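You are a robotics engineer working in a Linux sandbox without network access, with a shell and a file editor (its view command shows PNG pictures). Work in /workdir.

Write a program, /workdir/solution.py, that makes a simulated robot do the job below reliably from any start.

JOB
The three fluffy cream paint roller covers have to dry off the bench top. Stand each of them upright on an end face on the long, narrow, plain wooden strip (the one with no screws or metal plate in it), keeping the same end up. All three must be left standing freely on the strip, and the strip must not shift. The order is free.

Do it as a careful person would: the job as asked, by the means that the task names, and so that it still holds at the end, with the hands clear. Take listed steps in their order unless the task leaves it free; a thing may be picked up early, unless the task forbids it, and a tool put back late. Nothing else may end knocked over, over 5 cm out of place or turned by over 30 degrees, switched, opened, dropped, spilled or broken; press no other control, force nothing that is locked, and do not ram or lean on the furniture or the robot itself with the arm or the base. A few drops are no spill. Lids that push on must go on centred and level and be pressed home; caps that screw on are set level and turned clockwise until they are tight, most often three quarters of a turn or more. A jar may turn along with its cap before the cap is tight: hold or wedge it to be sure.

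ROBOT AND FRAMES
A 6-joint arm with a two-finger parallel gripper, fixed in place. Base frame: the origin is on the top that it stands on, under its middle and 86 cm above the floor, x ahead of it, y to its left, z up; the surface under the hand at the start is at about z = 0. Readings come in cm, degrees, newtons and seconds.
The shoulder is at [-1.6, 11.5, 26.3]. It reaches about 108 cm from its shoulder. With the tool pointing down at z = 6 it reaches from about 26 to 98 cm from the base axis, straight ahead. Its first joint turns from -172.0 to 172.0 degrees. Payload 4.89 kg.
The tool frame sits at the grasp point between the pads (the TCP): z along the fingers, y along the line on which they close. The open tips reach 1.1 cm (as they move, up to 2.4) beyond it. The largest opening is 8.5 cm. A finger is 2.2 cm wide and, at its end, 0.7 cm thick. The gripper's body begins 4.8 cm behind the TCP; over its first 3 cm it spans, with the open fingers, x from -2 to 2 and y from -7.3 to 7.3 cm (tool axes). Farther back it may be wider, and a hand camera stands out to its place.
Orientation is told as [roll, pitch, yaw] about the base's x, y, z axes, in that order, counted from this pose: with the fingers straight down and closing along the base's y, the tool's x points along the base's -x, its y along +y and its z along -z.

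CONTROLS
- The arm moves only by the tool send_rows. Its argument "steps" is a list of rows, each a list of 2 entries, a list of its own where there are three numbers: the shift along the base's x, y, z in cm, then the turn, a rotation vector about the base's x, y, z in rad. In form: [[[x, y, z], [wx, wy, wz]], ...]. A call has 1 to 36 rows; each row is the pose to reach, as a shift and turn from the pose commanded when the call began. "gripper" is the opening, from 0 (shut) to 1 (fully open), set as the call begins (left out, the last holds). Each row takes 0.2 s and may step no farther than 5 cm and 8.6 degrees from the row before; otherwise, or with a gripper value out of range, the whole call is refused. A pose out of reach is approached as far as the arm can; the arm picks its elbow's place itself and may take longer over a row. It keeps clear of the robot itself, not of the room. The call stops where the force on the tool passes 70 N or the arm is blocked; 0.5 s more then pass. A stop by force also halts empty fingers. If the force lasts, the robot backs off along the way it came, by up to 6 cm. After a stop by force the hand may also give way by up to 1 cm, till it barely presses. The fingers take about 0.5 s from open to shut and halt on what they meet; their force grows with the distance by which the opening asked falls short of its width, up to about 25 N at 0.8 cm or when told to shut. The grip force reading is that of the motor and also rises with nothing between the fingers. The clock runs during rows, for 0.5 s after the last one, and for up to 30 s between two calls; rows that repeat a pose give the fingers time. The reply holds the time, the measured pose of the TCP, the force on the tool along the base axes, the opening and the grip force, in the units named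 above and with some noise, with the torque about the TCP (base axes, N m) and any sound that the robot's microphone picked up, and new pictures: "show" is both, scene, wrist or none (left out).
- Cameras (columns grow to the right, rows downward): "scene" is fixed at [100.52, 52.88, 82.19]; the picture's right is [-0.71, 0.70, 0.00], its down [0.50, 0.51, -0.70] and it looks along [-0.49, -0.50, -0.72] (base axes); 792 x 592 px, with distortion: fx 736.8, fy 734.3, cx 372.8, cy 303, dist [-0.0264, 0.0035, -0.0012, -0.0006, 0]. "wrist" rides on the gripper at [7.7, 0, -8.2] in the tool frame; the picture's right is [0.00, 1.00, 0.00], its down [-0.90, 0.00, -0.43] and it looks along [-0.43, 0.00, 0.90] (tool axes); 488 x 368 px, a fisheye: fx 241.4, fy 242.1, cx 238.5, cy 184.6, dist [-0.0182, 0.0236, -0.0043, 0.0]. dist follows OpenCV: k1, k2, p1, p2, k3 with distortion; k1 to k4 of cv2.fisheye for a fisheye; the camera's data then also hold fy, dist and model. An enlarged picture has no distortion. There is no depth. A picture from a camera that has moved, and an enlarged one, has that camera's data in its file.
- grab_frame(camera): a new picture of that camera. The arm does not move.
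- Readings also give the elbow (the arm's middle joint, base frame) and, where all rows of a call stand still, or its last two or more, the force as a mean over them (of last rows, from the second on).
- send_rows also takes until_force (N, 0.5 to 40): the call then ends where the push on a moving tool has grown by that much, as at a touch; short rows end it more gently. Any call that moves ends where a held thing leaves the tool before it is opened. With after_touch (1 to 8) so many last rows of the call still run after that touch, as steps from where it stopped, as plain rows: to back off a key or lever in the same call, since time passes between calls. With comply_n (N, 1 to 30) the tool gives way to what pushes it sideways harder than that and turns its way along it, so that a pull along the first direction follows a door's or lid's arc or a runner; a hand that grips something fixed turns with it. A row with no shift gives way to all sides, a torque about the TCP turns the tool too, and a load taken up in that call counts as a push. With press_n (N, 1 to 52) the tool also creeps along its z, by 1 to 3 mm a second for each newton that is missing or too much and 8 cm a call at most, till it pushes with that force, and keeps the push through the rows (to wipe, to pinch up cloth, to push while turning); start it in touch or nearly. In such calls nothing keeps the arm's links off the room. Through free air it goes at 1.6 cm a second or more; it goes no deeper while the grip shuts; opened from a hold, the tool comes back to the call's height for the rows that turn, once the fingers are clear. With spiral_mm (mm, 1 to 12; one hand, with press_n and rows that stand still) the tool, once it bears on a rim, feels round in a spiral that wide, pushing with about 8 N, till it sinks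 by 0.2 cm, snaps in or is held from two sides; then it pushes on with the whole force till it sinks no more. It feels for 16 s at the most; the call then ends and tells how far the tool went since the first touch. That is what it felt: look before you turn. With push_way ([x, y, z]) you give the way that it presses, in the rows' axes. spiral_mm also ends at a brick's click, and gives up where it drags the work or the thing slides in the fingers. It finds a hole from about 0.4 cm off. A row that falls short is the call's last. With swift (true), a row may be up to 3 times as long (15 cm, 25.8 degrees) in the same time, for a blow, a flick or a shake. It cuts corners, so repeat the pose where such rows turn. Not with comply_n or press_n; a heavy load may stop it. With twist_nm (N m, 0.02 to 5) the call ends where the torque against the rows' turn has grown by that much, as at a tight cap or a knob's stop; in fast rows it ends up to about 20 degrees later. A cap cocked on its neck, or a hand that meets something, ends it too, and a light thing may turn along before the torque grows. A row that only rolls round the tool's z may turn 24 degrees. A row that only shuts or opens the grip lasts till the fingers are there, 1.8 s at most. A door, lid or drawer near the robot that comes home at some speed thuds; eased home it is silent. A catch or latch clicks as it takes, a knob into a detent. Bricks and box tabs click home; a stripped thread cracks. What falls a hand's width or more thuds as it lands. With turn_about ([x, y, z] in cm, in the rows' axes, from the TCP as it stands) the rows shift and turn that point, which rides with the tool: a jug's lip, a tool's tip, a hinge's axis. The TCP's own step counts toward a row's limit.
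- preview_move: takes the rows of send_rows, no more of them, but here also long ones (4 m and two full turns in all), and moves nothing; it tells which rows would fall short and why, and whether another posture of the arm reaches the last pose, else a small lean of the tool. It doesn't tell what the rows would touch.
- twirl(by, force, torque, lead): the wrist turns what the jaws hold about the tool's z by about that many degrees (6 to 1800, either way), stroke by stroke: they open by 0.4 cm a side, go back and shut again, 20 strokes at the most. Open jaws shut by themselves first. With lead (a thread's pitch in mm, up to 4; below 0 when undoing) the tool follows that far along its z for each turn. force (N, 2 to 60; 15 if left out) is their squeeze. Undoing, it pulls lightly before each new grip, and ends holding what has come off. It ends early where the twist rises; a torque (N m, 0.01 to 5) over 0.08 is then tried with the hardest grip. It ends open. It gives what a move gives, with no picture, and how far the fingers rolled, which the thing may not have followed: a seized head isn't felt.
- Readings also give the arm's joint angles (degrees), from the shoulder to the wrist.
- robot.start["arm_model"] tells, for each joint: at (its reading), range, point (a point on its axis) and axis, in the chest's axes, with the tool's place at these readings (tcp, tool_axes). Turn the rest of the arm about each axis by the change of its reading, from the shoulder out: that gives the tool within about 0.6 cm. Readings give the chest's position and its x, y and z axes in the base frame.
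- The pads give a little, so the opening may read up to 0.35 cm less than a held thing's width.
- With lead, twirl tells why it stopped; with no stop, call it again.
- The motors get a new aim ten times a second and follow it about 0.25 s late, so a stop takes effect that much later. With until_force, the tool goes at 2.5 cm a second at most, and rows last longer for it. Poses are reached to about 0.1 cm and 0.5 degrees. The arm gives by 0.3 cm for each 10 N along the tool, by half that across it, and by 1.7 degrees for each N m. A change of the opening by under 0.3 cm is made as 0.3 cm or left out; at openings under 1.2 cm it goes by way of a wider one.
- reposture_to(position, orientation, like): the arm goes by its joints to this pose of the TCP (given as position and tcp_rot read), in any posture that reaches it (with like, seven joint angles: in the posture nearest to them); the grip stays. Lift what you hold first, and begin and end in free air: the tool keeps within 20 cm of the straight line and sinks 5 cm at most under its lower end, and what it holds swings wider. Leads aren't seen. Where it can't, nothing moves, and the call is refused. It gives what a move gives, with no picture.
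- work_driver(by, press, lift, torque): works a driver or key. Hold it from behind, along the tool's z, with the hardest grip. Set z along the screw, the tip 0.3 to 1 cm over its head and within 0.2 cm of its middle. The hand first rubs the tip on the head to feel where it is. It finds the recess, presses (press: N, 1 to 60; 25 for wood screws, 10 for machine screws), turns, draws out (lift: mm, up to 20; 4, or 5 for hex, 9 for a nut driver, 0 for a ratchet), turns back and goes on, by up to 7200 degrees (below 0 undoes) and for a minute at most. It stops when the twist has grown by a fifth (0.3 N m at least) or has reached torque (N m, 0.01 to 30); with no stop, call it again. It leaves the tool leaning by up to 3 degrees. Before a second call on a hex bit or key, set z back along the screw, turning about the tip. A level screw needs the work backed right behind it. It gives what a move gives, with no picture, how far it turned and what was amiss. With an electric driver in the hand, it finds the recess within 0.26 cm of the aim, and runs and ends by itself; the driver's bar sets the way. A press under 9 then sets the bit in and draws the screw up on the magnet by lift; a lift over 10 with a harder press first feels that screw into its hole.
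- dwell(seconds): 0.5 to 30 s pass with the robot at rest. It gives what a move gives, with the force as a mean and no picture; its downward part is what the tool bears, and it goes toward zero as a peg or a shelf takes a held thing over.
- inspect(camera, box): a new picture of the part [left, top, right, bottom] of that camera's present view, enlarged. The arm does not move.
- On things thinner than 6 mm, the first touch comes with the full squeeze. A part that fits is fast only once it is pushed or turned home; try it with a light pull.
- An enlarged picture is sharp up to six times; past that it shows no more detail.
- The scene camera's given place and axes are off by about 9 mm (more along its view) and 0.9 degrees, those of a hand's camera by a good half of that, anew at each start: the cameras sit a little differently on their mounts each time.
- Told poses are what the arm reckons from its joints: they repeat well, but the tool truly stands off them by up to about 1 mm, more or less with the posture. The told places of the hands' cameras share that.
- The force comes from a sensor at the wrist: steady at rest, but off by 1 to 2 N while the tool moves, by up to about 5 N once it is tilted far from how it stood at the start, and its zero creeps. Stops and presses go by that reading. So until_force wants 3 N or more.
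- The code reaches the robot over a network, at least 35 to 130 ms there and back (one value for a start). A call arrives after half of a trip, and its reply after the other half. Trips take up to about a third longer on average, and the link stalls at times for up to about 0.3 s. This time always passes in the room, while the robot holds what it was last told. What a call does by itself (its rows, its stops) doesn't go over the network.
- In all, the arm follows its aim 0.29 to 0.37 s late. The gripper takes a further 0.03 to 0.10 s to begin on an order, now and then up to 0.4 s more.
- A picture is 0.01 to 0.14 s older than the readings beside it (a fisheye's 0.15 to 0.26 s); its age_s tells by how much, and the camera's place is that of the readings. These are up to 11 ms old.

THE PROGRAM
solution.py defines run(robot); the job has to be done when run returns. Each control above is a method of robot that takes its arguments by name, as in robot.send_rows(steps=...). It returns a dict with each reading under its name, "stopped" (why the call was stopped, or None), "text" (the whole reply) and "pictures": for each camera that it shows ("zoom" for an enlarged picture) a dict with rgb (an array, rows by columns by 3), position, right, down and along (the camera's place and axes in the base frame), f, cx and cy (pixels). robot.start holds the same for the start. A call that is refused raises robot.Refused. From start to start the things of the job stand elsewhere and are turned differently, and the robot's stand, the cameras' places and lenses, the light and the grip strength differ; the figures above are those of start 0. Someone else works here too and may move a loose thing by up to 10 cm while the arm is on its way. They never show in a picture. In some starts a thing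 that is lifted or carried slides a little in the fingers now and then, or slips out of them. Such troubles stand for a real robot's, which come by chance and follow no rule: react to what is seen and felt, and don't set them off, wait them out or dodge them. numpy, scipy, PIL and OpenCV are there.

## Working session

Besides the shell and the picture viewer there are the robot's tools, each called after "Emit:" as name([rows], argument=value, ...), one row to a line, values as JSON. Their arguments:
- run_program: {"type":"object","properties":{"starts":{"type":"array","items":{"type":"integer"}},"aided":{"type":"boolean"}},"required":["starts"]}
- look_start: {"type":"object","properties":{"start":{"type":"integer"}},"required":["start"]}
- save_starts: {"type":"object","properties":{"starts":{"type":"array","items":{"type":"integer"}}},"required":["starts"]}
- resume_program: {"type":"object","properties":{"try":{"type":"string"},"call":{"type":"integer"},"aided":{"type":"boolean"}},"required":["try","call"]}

Start 0 reads:
t: 0.0
position: [40.02, 38.49, 28.13]
tcp_rot: [0.0, 0.0, 0.0]
wrist_force: [0.0, 0.0, 0.0]
ft_torque: [0.0, 0.0, 0.0]
opening: 8.53
gripper_force: 0.1
joint angles: [33.4, 5.3, 0.0, 109.2, 114.5, 90.0, 33.4]
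elbow: [8.91, 2.8, 68.6]
chest position: [-0.02, -0.01, 26.31]
chest axes: [[1.0, 0.0, 0.0], [0.0, 1.0, 0.0], [0.0, 0.0, 1.0]]
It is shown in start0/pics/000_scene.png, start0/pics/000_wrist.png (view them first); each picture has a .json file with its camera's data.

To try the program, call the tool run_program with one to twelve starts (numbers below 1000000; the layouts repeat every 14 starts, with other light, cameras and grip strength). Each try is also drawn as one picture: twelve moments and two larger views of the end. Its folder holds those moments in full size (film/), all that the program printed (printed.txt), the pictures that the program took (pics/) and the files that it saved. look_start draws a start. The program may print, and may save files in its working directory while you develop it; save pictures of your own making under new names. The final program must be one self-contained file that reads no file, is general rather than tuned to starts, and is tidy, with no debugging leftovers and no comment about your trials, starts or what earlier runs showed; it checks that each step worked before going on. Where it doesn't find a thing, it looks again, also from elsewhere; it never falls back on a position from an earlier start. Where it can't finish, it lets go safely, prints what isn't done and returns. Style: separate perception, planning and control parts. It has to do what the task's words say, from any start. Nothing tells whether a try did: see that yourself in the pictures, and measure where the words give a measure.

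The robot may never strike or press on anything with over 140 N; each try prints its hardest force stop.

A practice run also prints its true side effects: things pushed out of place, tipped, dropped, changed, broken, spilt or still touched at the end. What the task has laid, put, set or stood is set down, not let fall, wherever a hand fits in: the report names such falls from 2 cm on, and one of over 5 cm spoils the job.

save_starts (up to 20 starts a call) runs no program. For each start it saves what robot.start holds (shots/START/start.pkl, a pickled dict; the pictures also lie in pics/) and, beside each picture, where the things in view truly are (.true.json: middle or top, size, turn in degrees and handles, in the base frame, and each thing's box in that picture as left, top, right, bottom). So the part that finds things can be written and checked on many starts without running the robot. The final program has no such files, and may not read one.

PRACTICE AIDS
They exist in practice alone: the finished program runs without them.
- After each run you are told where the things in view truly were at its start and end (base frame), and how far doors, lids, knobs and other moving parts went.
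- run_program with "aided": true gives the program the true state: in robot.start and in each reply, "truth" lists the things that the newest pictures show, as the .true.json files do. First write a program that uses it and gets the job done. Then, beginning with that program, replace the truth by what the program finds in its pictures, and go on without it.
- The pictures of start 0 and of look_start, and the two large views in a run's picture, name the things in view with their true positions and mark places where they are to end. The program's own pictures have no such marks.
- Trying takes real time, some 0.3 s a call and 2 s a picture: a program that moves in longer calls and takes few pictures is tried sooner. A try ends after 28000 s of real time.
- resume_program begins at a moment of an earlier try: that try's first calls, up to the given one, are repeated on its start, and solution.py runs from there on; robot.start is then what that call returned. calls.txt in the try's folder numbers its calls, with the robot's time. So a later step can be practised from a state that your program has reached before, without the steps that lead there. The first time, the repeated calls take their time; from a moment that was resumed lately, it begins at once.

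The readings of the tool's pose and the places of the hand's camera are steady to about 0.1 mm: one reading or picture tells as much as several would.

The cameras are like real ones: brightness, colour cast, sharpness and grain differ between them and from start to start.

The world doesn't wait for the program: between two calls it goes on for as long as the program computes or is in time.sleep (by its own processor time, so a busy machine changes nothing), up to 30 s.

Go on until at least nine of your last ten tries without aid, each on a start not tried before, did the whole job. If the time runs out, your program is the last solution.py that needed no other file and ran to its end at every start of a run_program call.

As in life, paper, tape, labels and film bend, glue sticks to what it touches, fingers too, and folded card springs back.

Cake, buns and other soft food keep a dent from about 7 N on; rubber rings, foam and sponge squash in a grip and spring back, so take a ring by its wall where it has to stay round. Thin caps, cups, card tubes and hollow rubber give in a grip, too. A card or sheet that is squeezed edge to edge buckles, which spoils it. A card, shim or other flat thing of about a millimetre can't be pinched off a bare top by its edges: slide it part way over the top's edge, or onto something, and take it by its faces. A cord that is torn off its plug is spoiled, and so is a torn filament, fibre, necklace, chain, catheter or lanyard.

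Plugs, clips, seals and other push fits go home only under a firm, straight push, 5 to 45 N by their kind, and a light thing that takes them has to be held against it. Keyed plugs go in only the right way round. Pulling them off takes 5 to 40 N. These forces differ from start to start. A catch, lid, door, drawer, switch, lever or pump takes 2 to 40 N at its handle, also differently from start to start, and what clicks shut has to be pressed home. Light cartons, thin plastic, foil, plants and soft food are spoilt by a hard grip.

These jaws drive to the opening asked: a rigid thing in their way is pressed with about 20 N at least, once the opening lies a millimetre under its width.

```bash
cd /workdir; ls -laR . | head -50; cat start0/pics/*.json; nproc; python3 --version; python3 -c "import cv2, scipy, numpy; print(cv2.__version__, scipy.__version__, numpy.__version__)"
```

```text
.:
total 16
drwxr-xr-x  4 agent agent 4096 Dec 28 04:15 .
drwxr-xr-x 22 root  root  4096 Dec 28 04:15 ..
drwxr-xr-x  2 agent agent 4096 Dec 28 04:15 pics
drwxr-xr-x  3 agent agent 4096 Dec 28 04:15 start0

./pics:
total 8
drwxr-xr-x 2 agent agent 4096 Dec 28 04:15 .
drwxr-xr-x 4 agent agent 4096 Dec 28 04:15 ..

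./start0:
total 12
drwxr-xr-x 3 agent agent 4096 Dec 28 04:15 .
drwxr-xr-x 4 agent agent 4096 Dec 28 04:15 ..
drwxr-xr-x 2 agent agent 4096 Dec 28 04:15 pics

./start0/pics:
total 988
drwxr-xr-x 2 agent agent   4096 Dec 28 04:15 .
drwxr-xr-x 3 agent agent   4096 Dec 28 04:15 ..
-rw-r--r-- 1 agent agent    276 Jan  1  1970 000_scene.json
-rw-r--r-- 1 agent agent 734141 Jan  1  1970 000_scene.png
-rw-r--r-- 1 agent agent    264 Jan  1  1970 000_wrist.json
-rw-r--r-- 1 agent agent 255749 Jan  1  1970 000_wrist.png
{"position": [100.52, 52.88, 82.19], "right": [-0.7138, 0.7004, 0.0], "down": [0.5028, 0.5124, -0.6962], "along": [-0.4876, -0.4969, -0.7179], "f": 736.8, "cx": 372.8, "cy": 303.0, "fy": 734.3, "dist": [-0.0264, 0.0035, -0.0012, -0.0006, 0], "model": "radial", "age_s": 0.046}{"position": [32.38, 38.5, 36.34], "right": [0.0003, 1.0, -0.001], "down": [0.9032, 0.0002, 0.4292], "along": [0.4292, -0.001, -0.9032], "f": 241.4, "cx": 238.5, "cy": 184.6, "fy": 242.1, "dist": [-0.0182, 0.0236, -0.0043, 0.0], "model": "fisheye", "age_s": 0.186}2
Python 3.13.15
4.12.0 1.16.1 2.3.5
```

View /workdir/start0/pics/000_scene.png

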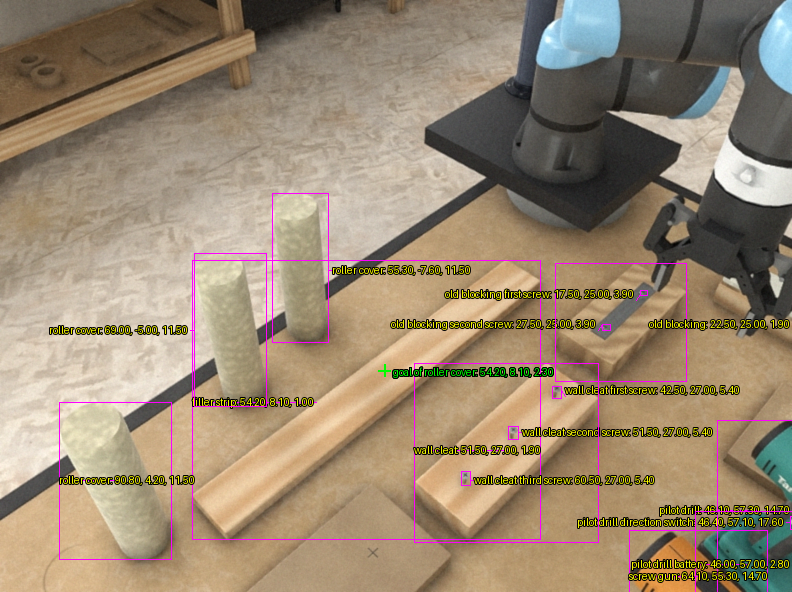

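View /workdir/start0/pics/000_wrist.png

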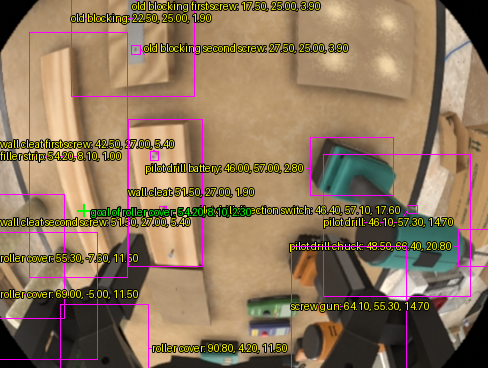

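Emit:
save_starts(starts=[0,1,2,3,4,5,6,7,8,9,10,11,12,13,14,15,16,17,18,19])

```text
shots/0: start.pkl, pics/000_scene.true.json, pics/000_wrist.true.json
shots/1: start.pkl, pics/000_scene.true.json, pics/000_wrist.true.json
shots/2: start.pkl, pics/000_scene.true.json, pics/000_wrist.true.json
shots/3: start.pkl, pics/000_scene.true.json, pics/000_wrist.true.json
shots/4: start.pkl, pics/000_scene.true.json, pics/000_wrist.true.json
shots/5: start.pkl, pics/000_scene.true.json, pics/000_wrist.true.json
shots/6: start.pkl, 
shots/7: start.pkl, pics/000_scene.true.json, pics/000_wrist.true.json
shots/8: start.pkl, pics/000_scene.true.json, pics/000_wrist.true.json
shots/9: start.pkl, pics/000_scene.true.json, pics/000_wrist.true.json
shots/10: start.pkl, pics/000_scene.true.json, pics/000_wrist.true.json
shots/11: start.pkl, pics/000_scene.true.json, pics/000_wrist.true.json
shots/12: start.pkl, pics/000_scene.true.json, pics/000_wrist.true.json
shots/13: start.pkl, pics/000_scene.true.json, pics/000_wrist.true.json
shots/14: start.pkl, pics/000_scene.true.json, pics/000_wrist.true.json
shots/15: start.pkl, pics/000_scene.true.json, pics/000_wrist.true.json
shots/16: start.pkl, pics/000_scene.true.json, pics/000_wrist.true.json
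shots/17: start.pkl, pics/000_scene.true.json, pics/000_wrist.true.json
shots/18: start.pkl, pics/000_scene.true.json, pics/000_wrist.true.json
shots/19: start.pkl, 
```

```bash
cd /workdir; ls -R shots/0 shots/6; cat shots/0/pics/000_scene.true.json; echo; python3 -c "
import pickle
d=pickle.load(open('shots/0/start.pkl','rb'))
for k,v in d.items():
    if k=='pictures':
        for c,p in v.items():
            print(c,{a:(b if a!='rgb' else b.shape) for a,b in p.items()})
    else: print(k,repr(v))
"
```

```text
shots/0:
pics
start.pkl

shots/0/pics:
000_scene.json
000_scene.png
000_scene.true.json
000_wrist.json
000_wrist.png
000_wrist.true.json

shots/6:
pics
start.pkl

shots/6/pics:
000_scene.json
000_scene.png
000_wrist.json
000_wrist.png
{"time_s": 0.0, "things": [{"name": "roller cover", "centre": [55.3, -7.6, 11.5], "size": [6.0, 6.0, 23.0], "yaw": -77.0, "tilt": 0, "foot_top_z": [0.0, 23.0], "box": [272, 193, 328, 342]}, {"name": "filler strip", "centre": [54.2, 8.1, 1.0], "size": [60.0, 7.0, 2.0], "yaw": 180.0, "tilt": 0, "foot_top_z": [0.0, 2.0], "box": [192, 260, 540, 539]}, {"name": "roller cover", "centre": [69.0, -5.0, 11.5], "size": [6.0, 6.0, 23.0], "yaw": -108.0, "tilt": 0, "foot_top_z": [0.0, 23.0], "box": [194, 253, 266, 406]}, {"name": "roller cover", "centre": [90.8, 4.2, 11.5], "size": [6.0, 6.0, 23.0], "yaw": -143.0, "tilt": 0, "foot_top_z": [0.0, 23.0], "box": [59, 402, 171, 559]}, {"name": "pilot drill direction switch", "centre": [46.4, 57.1, 17.6], "handles": [[49.0, 56.2, 17.6]], "moves": "slides", "axis": [-0.97, 0.26, 0.0], "now": -0.4, "shut_open": [-0.4, 0.4], "box": [790, 516, 797, 529]}, {"name": "pilot drill", "centre": [46.1, 57.3, 14.7], "size": [14.3, 6.6, 18.1], "yaw": 75.0, "tilt": 180, "foot_top_z": [5.6, 23.7], "box": [717,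 420, 798, 616]}, {"name": "wall cleat first screw", "centre": [42.5, 27.0, 5.4], "moves": "slides", "axis": [0.0, 0.0, -1.0], "now": 0.0, "shut_open": [0.0, 1.6], "box": [552, 386, 561, 398]}, {"name": "wall cleat second screw", "centre": [51.5, 27.0, 5.4], "moves": "slides", "axis": [0.0, 0.0, -1.0], "now": 0.0, "shut_open": [0.0, 1.6], "box": [508, 426, 518, 439]}, {"name": "pilot drill chuck", "centre": [48.5, 66.4, 20.8], "moves": "turns", "axis": [0.26, 0.97, 0.0], "pivot": [47.9, 64.2, 20.8], "now": 0.0, "shut_open": [0.0, 360.0]}, {"name": "old blocking second screw", "centre": [27.5, 25.0, 3.9], "moves": "slides", "axis": [0.0, 0.0, -1.0], "now": 1.65, "shut_open": [0.0, 1.6], "box": [602, 324, 610, 330]}, {"name": "wall cleat", "centre": [51.5, 27.0, 1.9], "size": [26.0, 8.5, 3.8], "yaw": 0.0, "tilt": 0, "foot_top_z": [0.0, 3.8], "box": [414, 363, 598, 542]}, {"name": "screw gun", "centre": [64.1, 55.3, 14.7], "size": [14.3, 6.6, 18.1], "yaw": 80.0, "tilt": 180, "foot_top_z": [5.6, 23.7], "box": [629, 530, 767, 617]}, {"name": "pilot drill battery", "centre": [46.0, 57.0, 2.8], "size": [11.6, 7.6, 5.6], "yaw": 75.0, "tilt": 180, "foot_top_z": [0.0, 5.6], "box": [695, 511, 797, 617]}, {"name": "wall cleat third screw", "centre": [60.5, 27.0, 5.4], "moves": "slides", "axis": [0.0, 0.0, -1.0], "now": 0.0, "shut_open": [0.0, 1.6], "box": [461, 471, 470, 485]}, {"name": "old blocking", "centre": [22.5, 25.0, 1.9], "size": [20.0, 8.9, 3.8], "yaw": 0.0, "tilt": 0, "foot_top_z": [0.0, 3.8], "box": [555, 263, 686, 381]}, {"name": "old blocking first screw", "centre": [17.5, 25.0, 3.9], "moves": "slides", "axis": [0.0, 0.0, -1.0], "now": 1.65, "shut_open": [0.0, 1.6], "box": [640, 290, 647, 295]}]}
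stopped None
text 't: 0.0\nposition: [40.02, 38.49, 28.13]\ntcp_rot: [0.0, 0.0, 0.0]\nwrist_force: [0.0, 0.0, 0.0]\nft_torque: [0.0, 0.0, 0.0]\nopening: 8.53\ngripper_force: 0.1\njoint angles: [33.4, 5.3, 0.0, 109.2, 114.5, 90.0, 33.4]\nelbow: [8.91, 2.8, 68.6]\nchest position: [-0.02, -0.01, 26.31]\nchest axes: [[1.0, 0.0, 0.0], [0.0, 1.0, 0.0], [0.0, 0.0, 1.0]]'
t 0.0
position [40.02, 38.49, 28.13]
tcp_rot [0.0, 0.0, 0.0]
wrist_force [0.0, 0.0, 0.0]
ft_torque [0.0, 0.0, 0.0]
opening 8.53
gripper_force 0.1
joint angles [33.4, 5.3, 0.0, 109.2, 114.5, 90.0, 33.4]
elbow [8.91, 2.8, 68.6]
chest position [-0.02, -0.01, 26.31]
chest axes [[1.0, 0.0, 0.0], [0.0, 1.0, 0.0], [0.0, 0.0, 1.0]]
scene {'position': array([100.52,  52.88,  82.19]), 'right': array([-0.7138,  0.7004,  0.    ]), 'down': array([ 0.5028,  0.5124, -0.6962]), 'along': array([-0.4876, -0.4969, -0.7179]), 'f': 736.8, 'cx': 372.8, 'cy': 303.0, 'fy': 734.3, 'dist': array([-0.0264,  0.0035, -0.0012, -0.0006,  0.    ]), 'model': 'radial', 'age_s': 0.046, 'rgb': (592, 792, 3)}
wrist {'position': array([32.38, 38.5 , 36.34]), 'right': array([ 3.e-04,  1.e+00, -1.e-03]), 'down': array([9.032e-01, 2.000e-04, 4.292e-01]), 'along': array([ 0.4292, -0.001 , -0.9032]), 'f': 241.4, 'cx': 238.5, 'cy': 184.6, 'fy': 242.1, 'dist': array([-0.0182,  0.0236, -0.0043,  0.    ]), 'model': 'fisheye', 'age_s': 0.186, 'rgb': (368, 488, 3)}
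arm_model {'at': [33.41, 5.34, 0.0, 109.18, 114.5, 90.01, 33.42], 'range': [[-170.0, 170.0], [-95.0, 112.0], [0.0, 0.0], [2.0, 164.0], [-66.0, 273.0], [-170.0, 170.0], [-175.0, 175.0]], 'point': [[6.0, 0.0, 0.0], [-1.6, 11.52, 0.0], [-1.6, 11.52, 0.0], [8.92, 2.76, 42.32], [38.69, 22.4, 26.05], [31.7, 33.0, 26.05], [40.04, 38.5, 16.05]], 'axis': [[0.0, 0.0, 1.0], [-0.5506, 0.8348, 0.0], [0.0, 0.0, 0.0], [-0.5506, 0.8348, 0.0], [0.5506, -0.8348, 0.0], [-0.8348, -0.5506, 0.0003], [-0.0002, -0.0003, -1.0]], 'slides': [False, False, False, False, False, False, False], 'tcp': [40.04, 38.5, 1.84], 'tool_axes': [[-1.0, 0.0002, 0.0002], [0.0002, 1.0, -0.0003], [-0.0002, -0.0003, -1.0]]}
```

```bash
cd /workdir; cat > ov.py <<'E'
import pickle,json,os,sys
import numpy as np, cv2
for s in range(20):
    d=pickle.load(open(f'shots/{s}/start.pkl','rb'))
    print('---',s,d['position'],d['tcp_rot'],d['joint angles'],d['chest position'])
    p=d['pictures']['scene']; print('  cam',p['position'],p['along'],p['f'],p['rgb'].shape, d['pictures']['wrist']['rgb'].shape,d['pictures']['wrist']['f'])
    seen={}
    for c in('scene','wrist'):
        f=f'shots/{s}/pics/000_{c}.true.json'
        if os.path.exists(f):
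            for t in json.load(open(f))['things']:
                if 'size' in t: seen.setdefault((t['name'],tuple(t['centre'])),[t,[]])[1].append(c[0])
    for (n,c),(t,cs) in sorted(seen.items()):
        print('   ',n,c,t['size'],t['yaw'],t['tilt'],cs)
E
python3 ov.py
python3 - <<'E'
import pickle,numpy as np,cv2
for name,rng in (('a',range(0,6)),('b',range(6,12)),('c',range(12,18))):
    ims=[pickle.load(open(f'/workdir/shots/{s}/start.pkl','rb'))['pictures']['scene']['rgb'] for s in rng]
    ims=[cv2.putText(cv2.resize(i,(660,494)).copy(),str(s),(10,30),0,1,(255,0,0),2) for i,s in zip(ims,rng)]
    m=np.vstack([np.hstack(ims[:3]),np.hstack(ims[3:])])
    cv2.imwrite(f'/workdir/m_{name}.png',m[...,::-1])
E
```

```text
--- 0 [40.02, 38.49, 28.13] [0.0, 0.0, 0.0] [33.4, 5.3, 0.0, 109.2, 114.5, 90.0, 33.4] [-0.02, -0.01, 26.31]
  cam [100.52  52.88  82.19] [-0.4876 -0.4969 -0.7179] 736.8 (592, 792, 3) (368, 488, 3) 241.4
    filler strip (54.2, 8.1, 1.0) [60.0, 7.0, 2.0] 180.0 0 ['s', 'w']
    old blocking (22.5, 25.0, 1.9) [20.0, 8.9, 3.8] 0.0 0 ['s', 'w']
    pilot drill (46.1, 57.3, 14.7) [14.3, 6.6, 18.1] 75.0 180 ['s', 'w']
    pilot drill battery (46.0, 57.0, 2.8) [11.6, 7.6, 5.6] 75.0 180 ['s', 'w']
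    roller cover (55.3, -7.6, 11.5) [6.0, 6.0, 23.0] -77.0 0 ['s', 'w']
    roller cover (69.0, -5.0, 11.5) [6.0, 6.0, 23.0] -108.0 0 ['s', 'w']
    roller cover (90.8, 4.2, 11.5) [6.0, 6.0, 23.0] -143.0 0 ['s', 'w']
    screw gun (64.1, 55.3, 14.7) [14.3, 6.6, 18.1] 80.0 180 ['s', 'w']
    wall cleat (51.5, 27.0, 1.9) [26.0, 8.5, 3.8] 0.0 0 ['s', 'w']
--- 1 [46.7, -30.42, 32.13] [0.0, -0.1, 0.0] [-52.1, 2.4, 0.0, 106.1, 108.6, 90.0, -52.1] [-0.0, -0.01, 26.29]
  cam [92.84 35.23 89.83] [-0.3218 -0.4637 -0.8255] 661.4 (592, 792, 3) (368, 488, 3) 241.4
    filler strip (56.1, 4.8, 1.0) [60.0, 7.0, 2.0] 175.0 0 ['s', 'w']
    roller cover (44.1, -7.8, 11.5) [6.0, 6.0, 23.0] -12.0 0 ['s', 'w']
    roller cover (66.7, -6.4, 11.5) [6.0, 6.0, 23.0] 177.0 0 ['s', 'w']
    roller cover (99.9, 3.9, 11.5) [6.0, 6.0, 23.0] -93.0 0 ['s', 'w']
--- 2 [42.46, -21.58, 27.07] [0.1, 0.0, 0.0] [-49.1, -6.7, 0.0, 122.8, 116.0, 90.0, -49.0] [-0.01, 0.0, 26.29]
  cam [66.69 58.33 77.55] [-0.0641 -0.6893 -0.7216] 733.0 (592, 792, 3) (368, 488, 3) 241.4
    filler strip (57.8, 9.2, 1.0) [60.0, 7.0, 2.0] 2.0 0 ['s', 'w']
    roller cover (50.3, -6.9, 11.5) [6.0, 6.0, 23.0] -23.0 0 ['s', 'w']
    roller cover (76.7, -7.3, 11.5) [6.0, 6.0, 23.0] -169.0 0 ['s', 'w']
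    roller cover (92.2, -8.2, 11.5) [6.0, 6.0, 23.0] 45.0 0 ['s', 'w']
--- 3 [38.07, -35.98, 32.52] [0.0, 0.0, 0.0] [-64.4, -1.4, 0.0, 109.3, 107.9, 90.0, -64.4] [-0.01, 0.01, 26.3]
  cam [35.96 44.52 98.2 ] [ 0.1666 -0.5501 -0.8183] 583.8 (592, 792, 3) (368, 488, 3) 241.4
    drawer front (42.4, -25.0, 1.0) [22.0, 13.0, 1.9] 180.0 0 ['s', 'w']
    filler strip (65.4, -10.0, 1.0) [60.0, 7.0, 2.0] 180.0 0 ['s', 'w']
    moisture meter (29.0, -47.0, 1.3) [6.5, 12.5, 2.6] -180.0 0 ['s', 'w']
    pilot drill (63.9, -57.3, 14.7) [14.3, 6.6, 18.1] -105.0 180 ['s', 'w']
    roller cover (31.8, 6.7, 11.5) [6.0, 6.0, 23.0] 26.0 0 ['s', 'w']
    roller cover (50.3, 6.9, 11.5) [6.0, 6.0, 23.0] 173.0 0 ['s', 'w']
    roller cover (104.5, -8.4, 11.5) [6.0, 6.0, 23.0] -13.0 0 ['s', 'w']
    screw gun (45.9, -55.3, 14.7) [14.3, 6.6, 18.1] -100.0 180 ['s', 'w']
    screw gun battery (46.0, -55.0, 2.8) [11.6, 7.6, 5.6] -100.0 180 ['s', 'w']
--- 4 [62.3, -3.91, 28.18] [0.0, 0.0, 0.1] [-17.7, 12.0, 0.0, 101.3, 113.2, 90.0, -17.7] [-0.01, 0.0, 26.31]
  cam [36.85 50.76 87.77] [ 0.0835 -0.5996 -0.796 ] 769.0 (592, 792, 3) (368, 488, 3) 241.4
    drawer front (75.0, 25.0, 1.0) [22.0, 13.0, 1.9] 0.0 0 ['s', 'w']
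    filler strip (52.0, 10.0, 1.0) [60.0, 7.0, 2.0] 0.0 0 ['s', 'w']
    roller cover (37.0, -8.8, 11.5) [6.0, 6.0, 23.0] 89.0 0 ['s', 'w']
    roller cover (56.8, -2.1, 11.5) [6.0, 6.0, 23.0] -76.0 0 ['s', 'w']
    roller cover (76.5, -8.6, 11.5) [6.0, 6.0, 23.0] 82.0 0 ['s', 'w']
    wall cleat (48.0, 27.0, 1.9) [26.0, 8.5, 3.8] 0.0 0 ['s', 'w']
--- 5 [52.96, 16.9, 33.86] [0.0, -0.1, 0.0] [4.2, 0.5, 0.0, 105.4, 106.0, 90.0, 4.2] [0.01, -0.0, 26.3]
  cam [ 18.52 -64.12  69.55] [ 0.3704  0.7216 -0.5849] 627.0 (592, 792, 3) (368, 488, 3) 241.4
    filler strip (61.1, -8.7, 1.0) [60.0, 7.0, 2.0] -178.0 0 ['s', 'w']
    roller cover (39.1, 3.8, 11.5) [6.0, 6.0, 23.0] -14.0 0 ['s', 'w']
    roller cover (82.9, 3.4, 11.5) [6.0, 6.0, 23.0] 93.0 0 ['s', 'w']
    roller cover (107.5, -0.9, 11.5) [6.0, 6.0, 23.0] 80.0 0 ['s', 'w']
--- 6 [-0.11, -49.38, 30.61] [0.0, 0.0, 0.0] [-112.7, 1.7, 0.0, 109.1, 110.9, 90.0, -112.7] [0.01, -0.01, 26.29]
  cam [48.12 -7.52 89.88] [-0.1295 -0.5365 -0.8339] 659.3 (592, 792, 3) (368, 488, 3) 241.4
--- 7 [57.77, -9.08, 34.37] [0.0, -0.1, 0.0] [-24.7, 3.9, 0.0, 101.1, 105.1, 90.0, -24.7] [0.01, 0.0, 26.31]
  cam [87.06 51.92 90.91] [-0.1533 -0.5817 -0.7988] 666.9 (592, 792, 3) (368, 488, 3) 241.4
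    filler strip (60.0, 5.9, 1.0) [60.0, 7.0, 2.0] 0.0 0 ['s', 'w']
    roller cover (54.1, -4.6, 11.5) [6.0, 6.0, 23.0] -144.0 0 ['s', 'w']
    roller cover (64.4, -4.6, 11.5) [6.0, 6.0, 23.0] -33.0 0 ['s', 'w']
    roller cover (108.5, -5.8, 11.5) [6.0, 6.0, 23.0] -73.0 0 ['s', 'w']
--- 8 [55.12, 21.41, 32.08] [-0.1, 0.1, 0.2] [9.1, 6.3, 0.0, 101.9, 108.1, 90.1, 8.9] [-0.02, 0.0, 26.3]
  cam [110.02  71.12  66.33] [-0.3452 -0.7792 -0.5231] 748.6 (592, 792, 3) (368, 488, 3) 241.4
    drawer front (83.0, 21.4, 1.0) [22.0, 13.0, 1.9] 0.0 0 ['s', 'w']
    filler strip (60.0, 6.4, 1.0) [60.0, 7.0, 2.0] 0.0 0 ['s', 'w']
    old blocking (27.0, 21.4, 1.9) [20.0, 8.9, 3.8] 0.0 0 ['s', 'w']
    pilot drill (46.1, 57.3, 14.7) [14.3, 6.6, 18.1] 75.0 180 ['s', 'w']
    roller cover (53.4, -4.0, 11.5) [6.0, 6.0, 23.0] 92.0 0 ['s', 'w']
    roller cover (69.8, -5.1, 11.5) [6.0, 6.0, 23.0] -6.0 0 ['s', 'w']
    roller cover (110.6, -8.1, 11.5) [6.0, 6.0, 23.0] -74.0 0 ['s', 'w']
    screw gun (64.1, 55.3, 14.7) [14.3, 6.6, 18.1] 80.0 180 ['s', 'w']
    wall cleat (56.0, 23.4, 1.9) [26.0, 8.5, 3.8] 0.0 0 ['s', 'w']
--- 9 [45.18, 37.13, 35.89] [0.0, 0.0, -0.1] [29.1, 5.4, 0.0, 97.1, 102.6, 90.0, 29.2] [-0.0, 0.01, 26.31]
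  cam [ 96.03 -56.86  82.75] [-0.2636  0.6651 -0.6987] 614.2 (592, 792, 3) (368, 488, 3) 241.4
    filler strip (80.0, -13.1, 1.0) [60.0, 7.0, 2.0] 180.0 0 ['s', 'w']
    roller cover (37.0, 10.0, 11.5) [6.0, 6.0, 23.0] -106.0 0 ['s', 'w']
    roller cover (79.8, 6.1, 11.5) [6.0, 6.0, 23.0] 58.0 0 ['s', 'w']
    roller cover (110.1, 0.3, 11.5) [6.0, 6.0, 23.0] -67.0 0 ['s', 'w']
--- 10 [59.37, 24.99, 32.29] [0.0, 0.0, 0.0] [12.0, 13.3, 0.0, 93.2, 106.6, 90.0, 12.0] [-0.0, -0.02, 26.31]
  cam [ 25.2  -48.84  81.78] [ 0.2688  0.5888 -0.7622] 606.5 (592, 792, 3) (368, 488, 3) 241.4
    filler strip (56.3, -10.0, 1.0) [60.0, 7.0, 2.0] 180.0 0 ['s', 'w']
    roller cover (37.0, 5.6, 11.5) [6.0, 6.0, 23.0] -34.0 0 ['s', 'w']
    roller cover (52.1, -1.3, 11.5) [6.0, 6.0, 23.0] 6.0 0 ['s', 'w']
    roller cover (92.2, -3.6, 11.5) [6.0, 6.0, 23.0] 145.0 0 ['s', 'w']
--- 11 [53.43, -22.14, 32.65] [0.0, 0.0, 0.1] [-39.9, 4.4, 0.0, 103.2, 107.5, 90.0, -39.9] [0.01, 0.01, 26.29]
  cam [-22.01 -35.51  89.52] [ 0.6693 -0.0435 -0.7417] 773.4 (592, 792, 3) (368, 488, 3) 241.4
    drawer front (76.2, -34.1, 1.0) [22.0, 13.0, 1.9] -45.0 0 ['s', 'w']
    filler strip (49.4, -28.4, 1.0) [60.0, 7.0, 2.0] -45.0 0 ['s', 'w']
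    old blocking (36.6, 5.5, 1.9) [20.0, 8.9, 3.8] -45.0 0 ['s', 'w']
    pilot drill (69.6, 11.5, 14.7) [14.3, 6.6, 18.1] 30.0 180 ['s', 'w']
    roller cover (18.7, -25.4, 11.5) [6.0, 6.0, 23.0] -101.0 0 ['s', 'w']
    roller cover (46.4, -51.0, 11.5) [6.0, 6.0, 23.0] -148.0 0 ['s', 'w']
    roller cover (64.0, -77.4, 11.5) [6.0, 6.0, 23.0] 120.0 0 ['s', 'w']
    screw gun (80.9, -2.6, 14.7) [14.3, 6.6, 18.1] 35.0 180 ['s', 'w']
    wall cleat (58.6, -13.6, 1.9) [26.0, 8.5, 3.8] -45.0 0 ['s', 'w']
--- 12 [43.89, 9.84, 36.62] [0.0, 0.0, 0.0] [-5.4, -16.3, 0.0, 115.5, 99.2, 90.0, -5.4] [-0.0, 0.02, 26.3]
  cam [ 87.8  -75.88  78.77] [-0.1359  0.7913 -0.5961] 744.5 (592, 792, 3) (368, 488, 3) 241.4
    filler strip (71.9, -9.8, 1.0) [60.0, 7.0, 2.0] 179.0 0 ['s', 'w']
    roller cover (30.9, 10.1, 11.5) [6.0, 6.0, 23.0] 112.0 0 ['s', 'w']
    roller cover (84.7, 5.9, 11.5) [6.0, 6.0, 23.0] -67.0 0 ['s', 'w']
    roller cover (110.4, -0.1, 11.5) [6.0, 6.0, 23.0] -32.0 0 ['s', 'w']
--- 13 [48.19, 1.74, 27.29] [0.0, -0.1, 0.0] [-16.1, -7.2, 0.0, 122.8, 115.7, 90.0, -16.1] [-0.02, 0.01, 26.31]
  cam [ 70.69 -69.82  66.12] [-0.1518  0.8441 -0.5142] 802.6 (592, 792, 3) (368, 488, 3) 241.4
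    filler strip (64.5, 10.0, 1.0) [60.0, 7.0, 2.0] 0.0 0 ['s', 'w']
    old blocking (31.5, 25.0, 1.9) [20.0, 8.9, 3.8] 0.0 0 ['s', 'w']
    roller cover (50.9, -1.2, 11.5) [6.0, 6.0, 23.0] -78.0 0 ['s', 'w']
    roller cover (60.0, -5.6, 11.5) [6.0, 6.0, 23.0] 43.0 0 ['s', 'w']
    roller cover (80.2, -9.2, 11.5) [6.0, 6.0, 23.0] 157.0 0 ['s', 'w']
    wall cleat (60.5, 27.0, 1.9) [26.0, 8.5, 3.8] 0.0 0 ['s', 'w']
--- 14 [57.71, 7.21, 27.15] [0.0, 0.0, 0.0] [-6.9, 7.0, 0.0, 108.9, 115.9, 90.0, -6.9] [0.01, -0.01, 26.29]
  cam [ 85.81 -65.12  66.77] [-0.2828  0.8081 -0.5167] 778.2 (592, 792, 3) (368, 488, 3) 241.4
    drawer front (78.5, 25.0, 1.0) [22.0, 13.0, 1.9] 0.0 0 ['s', 'w']
    filler strip (54.2, 8.1, 1.0) [60.0, 7.0, 2.0] 180.0 0 ['s', 'w']
    roller cover (55.3, -7.6, 11.5) [6.0, 6.0, 23.0] -77.0 0 ['s', 'w']
    roller cover (69.0, -5.0, 11.5) [6.0, 6.0, 23.0] -108.0 0 ['s', 'w']
    roller cover (90.8, 4.2, 11.5) [6.0, 6.0, 23.0] -143.0 0 ['s', 'w']
    wall cleat (51.5, 27.0, 1.9) [26.0, 8.5, 3.8] 0.0 0 ['s', 'w']
--- 15 [49.24, -20.81, 28.96] [-0.1, 0.0, 0.0] [-41.9, 0.2, 0.0, 113.3, 113.6, 90.0, -41.9] [-0.01, -0.0, 26.31]
  cam [55.77 67.56 68.61] [ 0.0669 -0.8068 -0.5871] 602.7 (592, 792, 3) (368, 488, 3) 241.4
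    filler strip (56.1, 4.8, 1.0) [60.0, 7.0, 2.0] 175.0 0 ['s', 'w']
    roller cover (44.1, -7.8, 11.5) [6.0, 6.0, 23.0] -12.0 0 ['s', 'w']
    roller cover (66.7, -6.4, 11.5) [6.0, 6.0, 23.0] 177.0 0 ['s', 'w']
    roller cover (99.9, 3.9, 11.5) [6.0, 6.0, 23.0] -93.0 0 ['s', 'w']
--- 16 [52.29, 2.12, 35.68] [0.0, 0.0, -0.1] [-14.2, -5.2, 0.0, 108.0, 102.8, 90.0, -14.1] [-0.0, 0.0, 26.31]
  cam [ 18.87 -45.4   75.64] [ 0.4723  0.5543 -0.6853] 802.6 (592, 792, 3) (368, 488, 3) 241.4
    filler strip (57.8, 9.2, 1.0) [60.0, 7.0, 2.0] 2.0 0 ['s', 'w']
    roller cover (50.3, -6.9, 11.5) [6.0, 6.0, 23.0] -23.0 0 ['s', 'w']
    roller cover (76.7, -7.3, 11.5) [6.0, 6.0, 23.0] -169.0 0 ['s', 'w']
    roller cover (92.2, -8.2, 11.5) [6.0, 6.0, 23.0] 45.0 0 ['s', 'w']
    wall cleat (55.8, 27.0, 1.9) [26.0, 8.5, 3.8] 0.0 0 ['s', 'w']
--- 17 [48.01, 7.52, 36.25] [0.0, 0.0, 0.0] [-8.1, -10.8, 0.0, 112.0, 101.2, 90.0, -8.1] [0.02, 0.0, 26.3]
  cam [ 87.32 -62.14  88.5 ] [-0.1749  0.6731 -0.7185] 746.2 (592, 792, 3) (368, 488, 3) 241.4
    filler strip (65.4, -10.0, 1.0) [60.0, 7.0, 2.0] 180.0 0 ['s', 'w']
    roller cover (31.8, 6.7, 11.5) [6.0, 6.0, 23.0] 26.0 0 ['s', 'w']
    roller cover (50.3, 6.9, 11.5) [6.0, 6.0, 23.0] 173.0 0 ['s', 'w']
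    roller cover (104.5, -8.4, 11.5) [6.0, 6.0, 23.0] -13.0 0 ['s', 'w']
--- 18 [61.31, 11.37, 27.7] [0.0, 0.0, -0.1] [-2.1, 12.3, 0.0, 101.7, 113.9, 90.1, -2.0] [-0.0, -0.0, 26.29]
  cam [  9.64 -62.47  62.58] [ 0.4139  0.7692 -0.4869] 784.1 (592, 792, 3) (368, 488, 3) 241.4
    drawer front (75.0, 25.0, 1.0) [22.0, 13.0, 1.9] 0.0 0 ['s', 'w']
    filler strip (52.0, 10.0, 1.0) [60.0, 7.0, 2.0] 0.0 0 ['s', 'w']
    roller cover (37.0, -8.8, 11.5) [6.0, 6.0, 23.0] 89.0 0 ['s', 'w']
    roller cover (56.8, -2.1, 11.5) [6.0, 6.0, 23.0] -76.0 0 ['s', 'w']
    roller cover (76.5, -8.6, 11.5) [6.0, 6.0, 23.0] 82.0 0 ['s', 'w']
    wall cleat (48.0, 27.0, 1.9) [26.0, 8.5, 3.8] 0.0 0 ['s', 'w']
--- 19 [46.93, -14.92, 27.08] [0.0, 0.0, 0.0] [-37.9, -5.0, 0.0, 121.3, 116.3, 90.0, -37.9] [0.0, -0.0, 26.29]
  cam [110.92  51.5   78.76] [-0.4067 -0.6435 -0.6485] 791.3 (592, 792, 3) (368, 488, 3) 241.4
```

View /workdir/m_a.png

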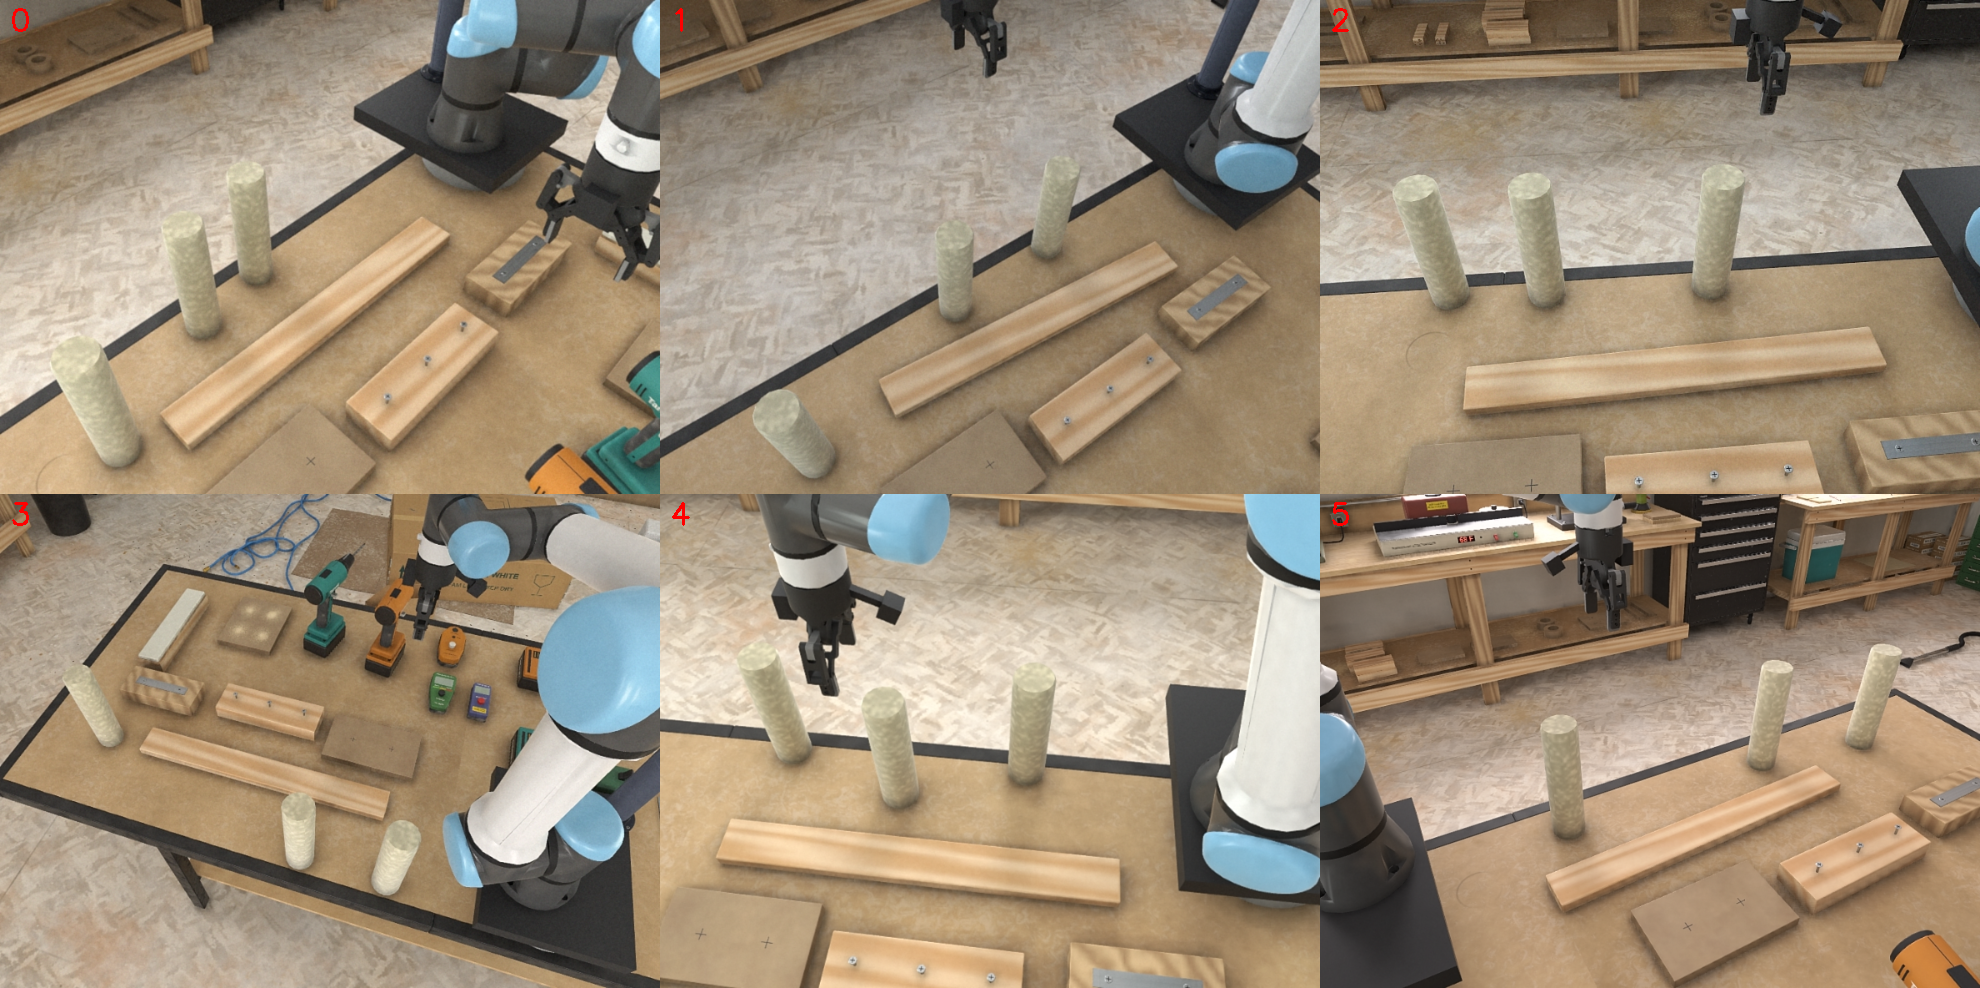

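View /workdir/m_b.png

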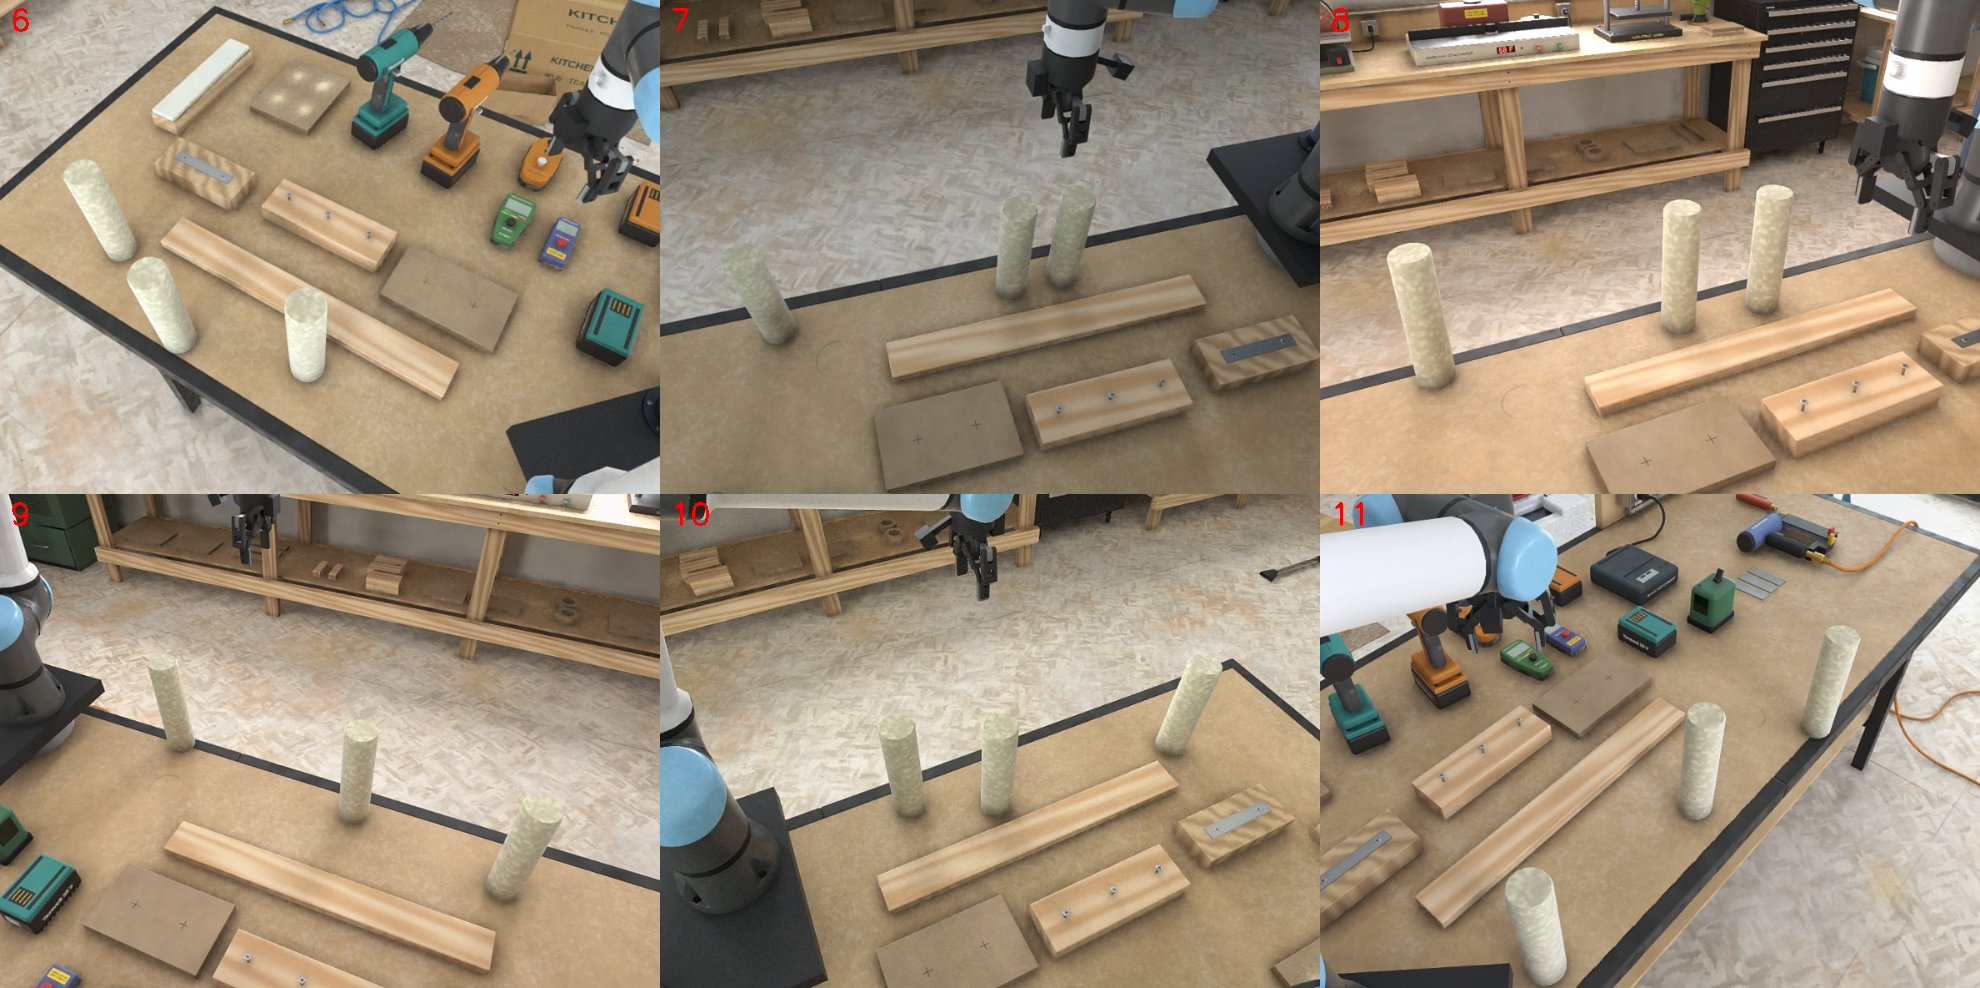

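View /workdir/m_c.png

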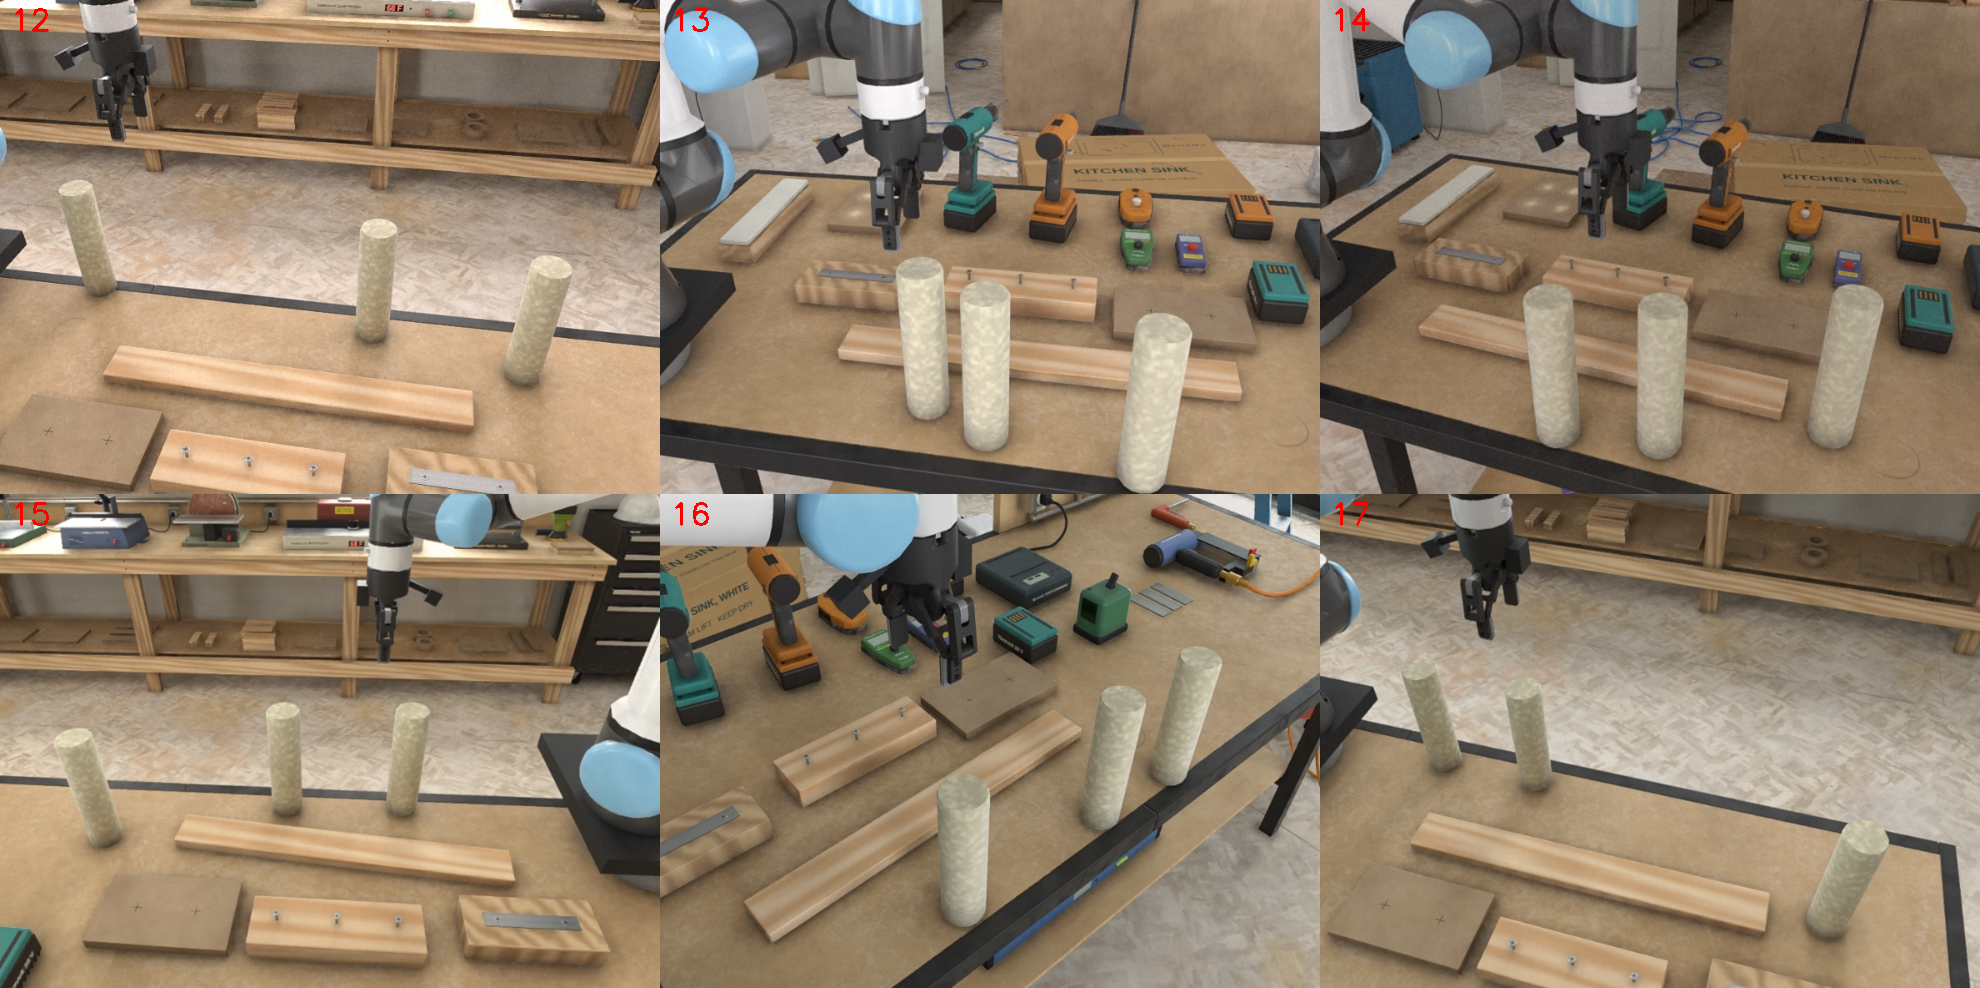

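```bash
cd /workdir; python3 - <<'E'
import pickle,numpy as np,cv2
L=lambda s,c:pickle.load(open(f'/workdir/shots/{s}/start.pkl','rb'))['pictures'][c]['rgb']
a=cv2.resize(L(4,'scene')[0:280,60:360],None,fx=2.5,fy=2.5,interpolation=cv2.INTER_CUBIC)
b=cv2.resize(L(13,'scene')[30:310,130:430],None,fx=2.5,fy=2.5,interpolation=cv2.INTER_CUBIC)
cv2.imwrite('m_a.png',np.hstack([a,b])[...,::-1])
ims=[L(s,'wrist') for s in (1,2,4,7,9,12,13,16,17)]
m=np.vstack([np.hstack(ims[i:i+3]) for i in (0,3,6)])
cv2.imwrite('m_b.png',m[...,::-1])
E
```

```text
(no output)
```

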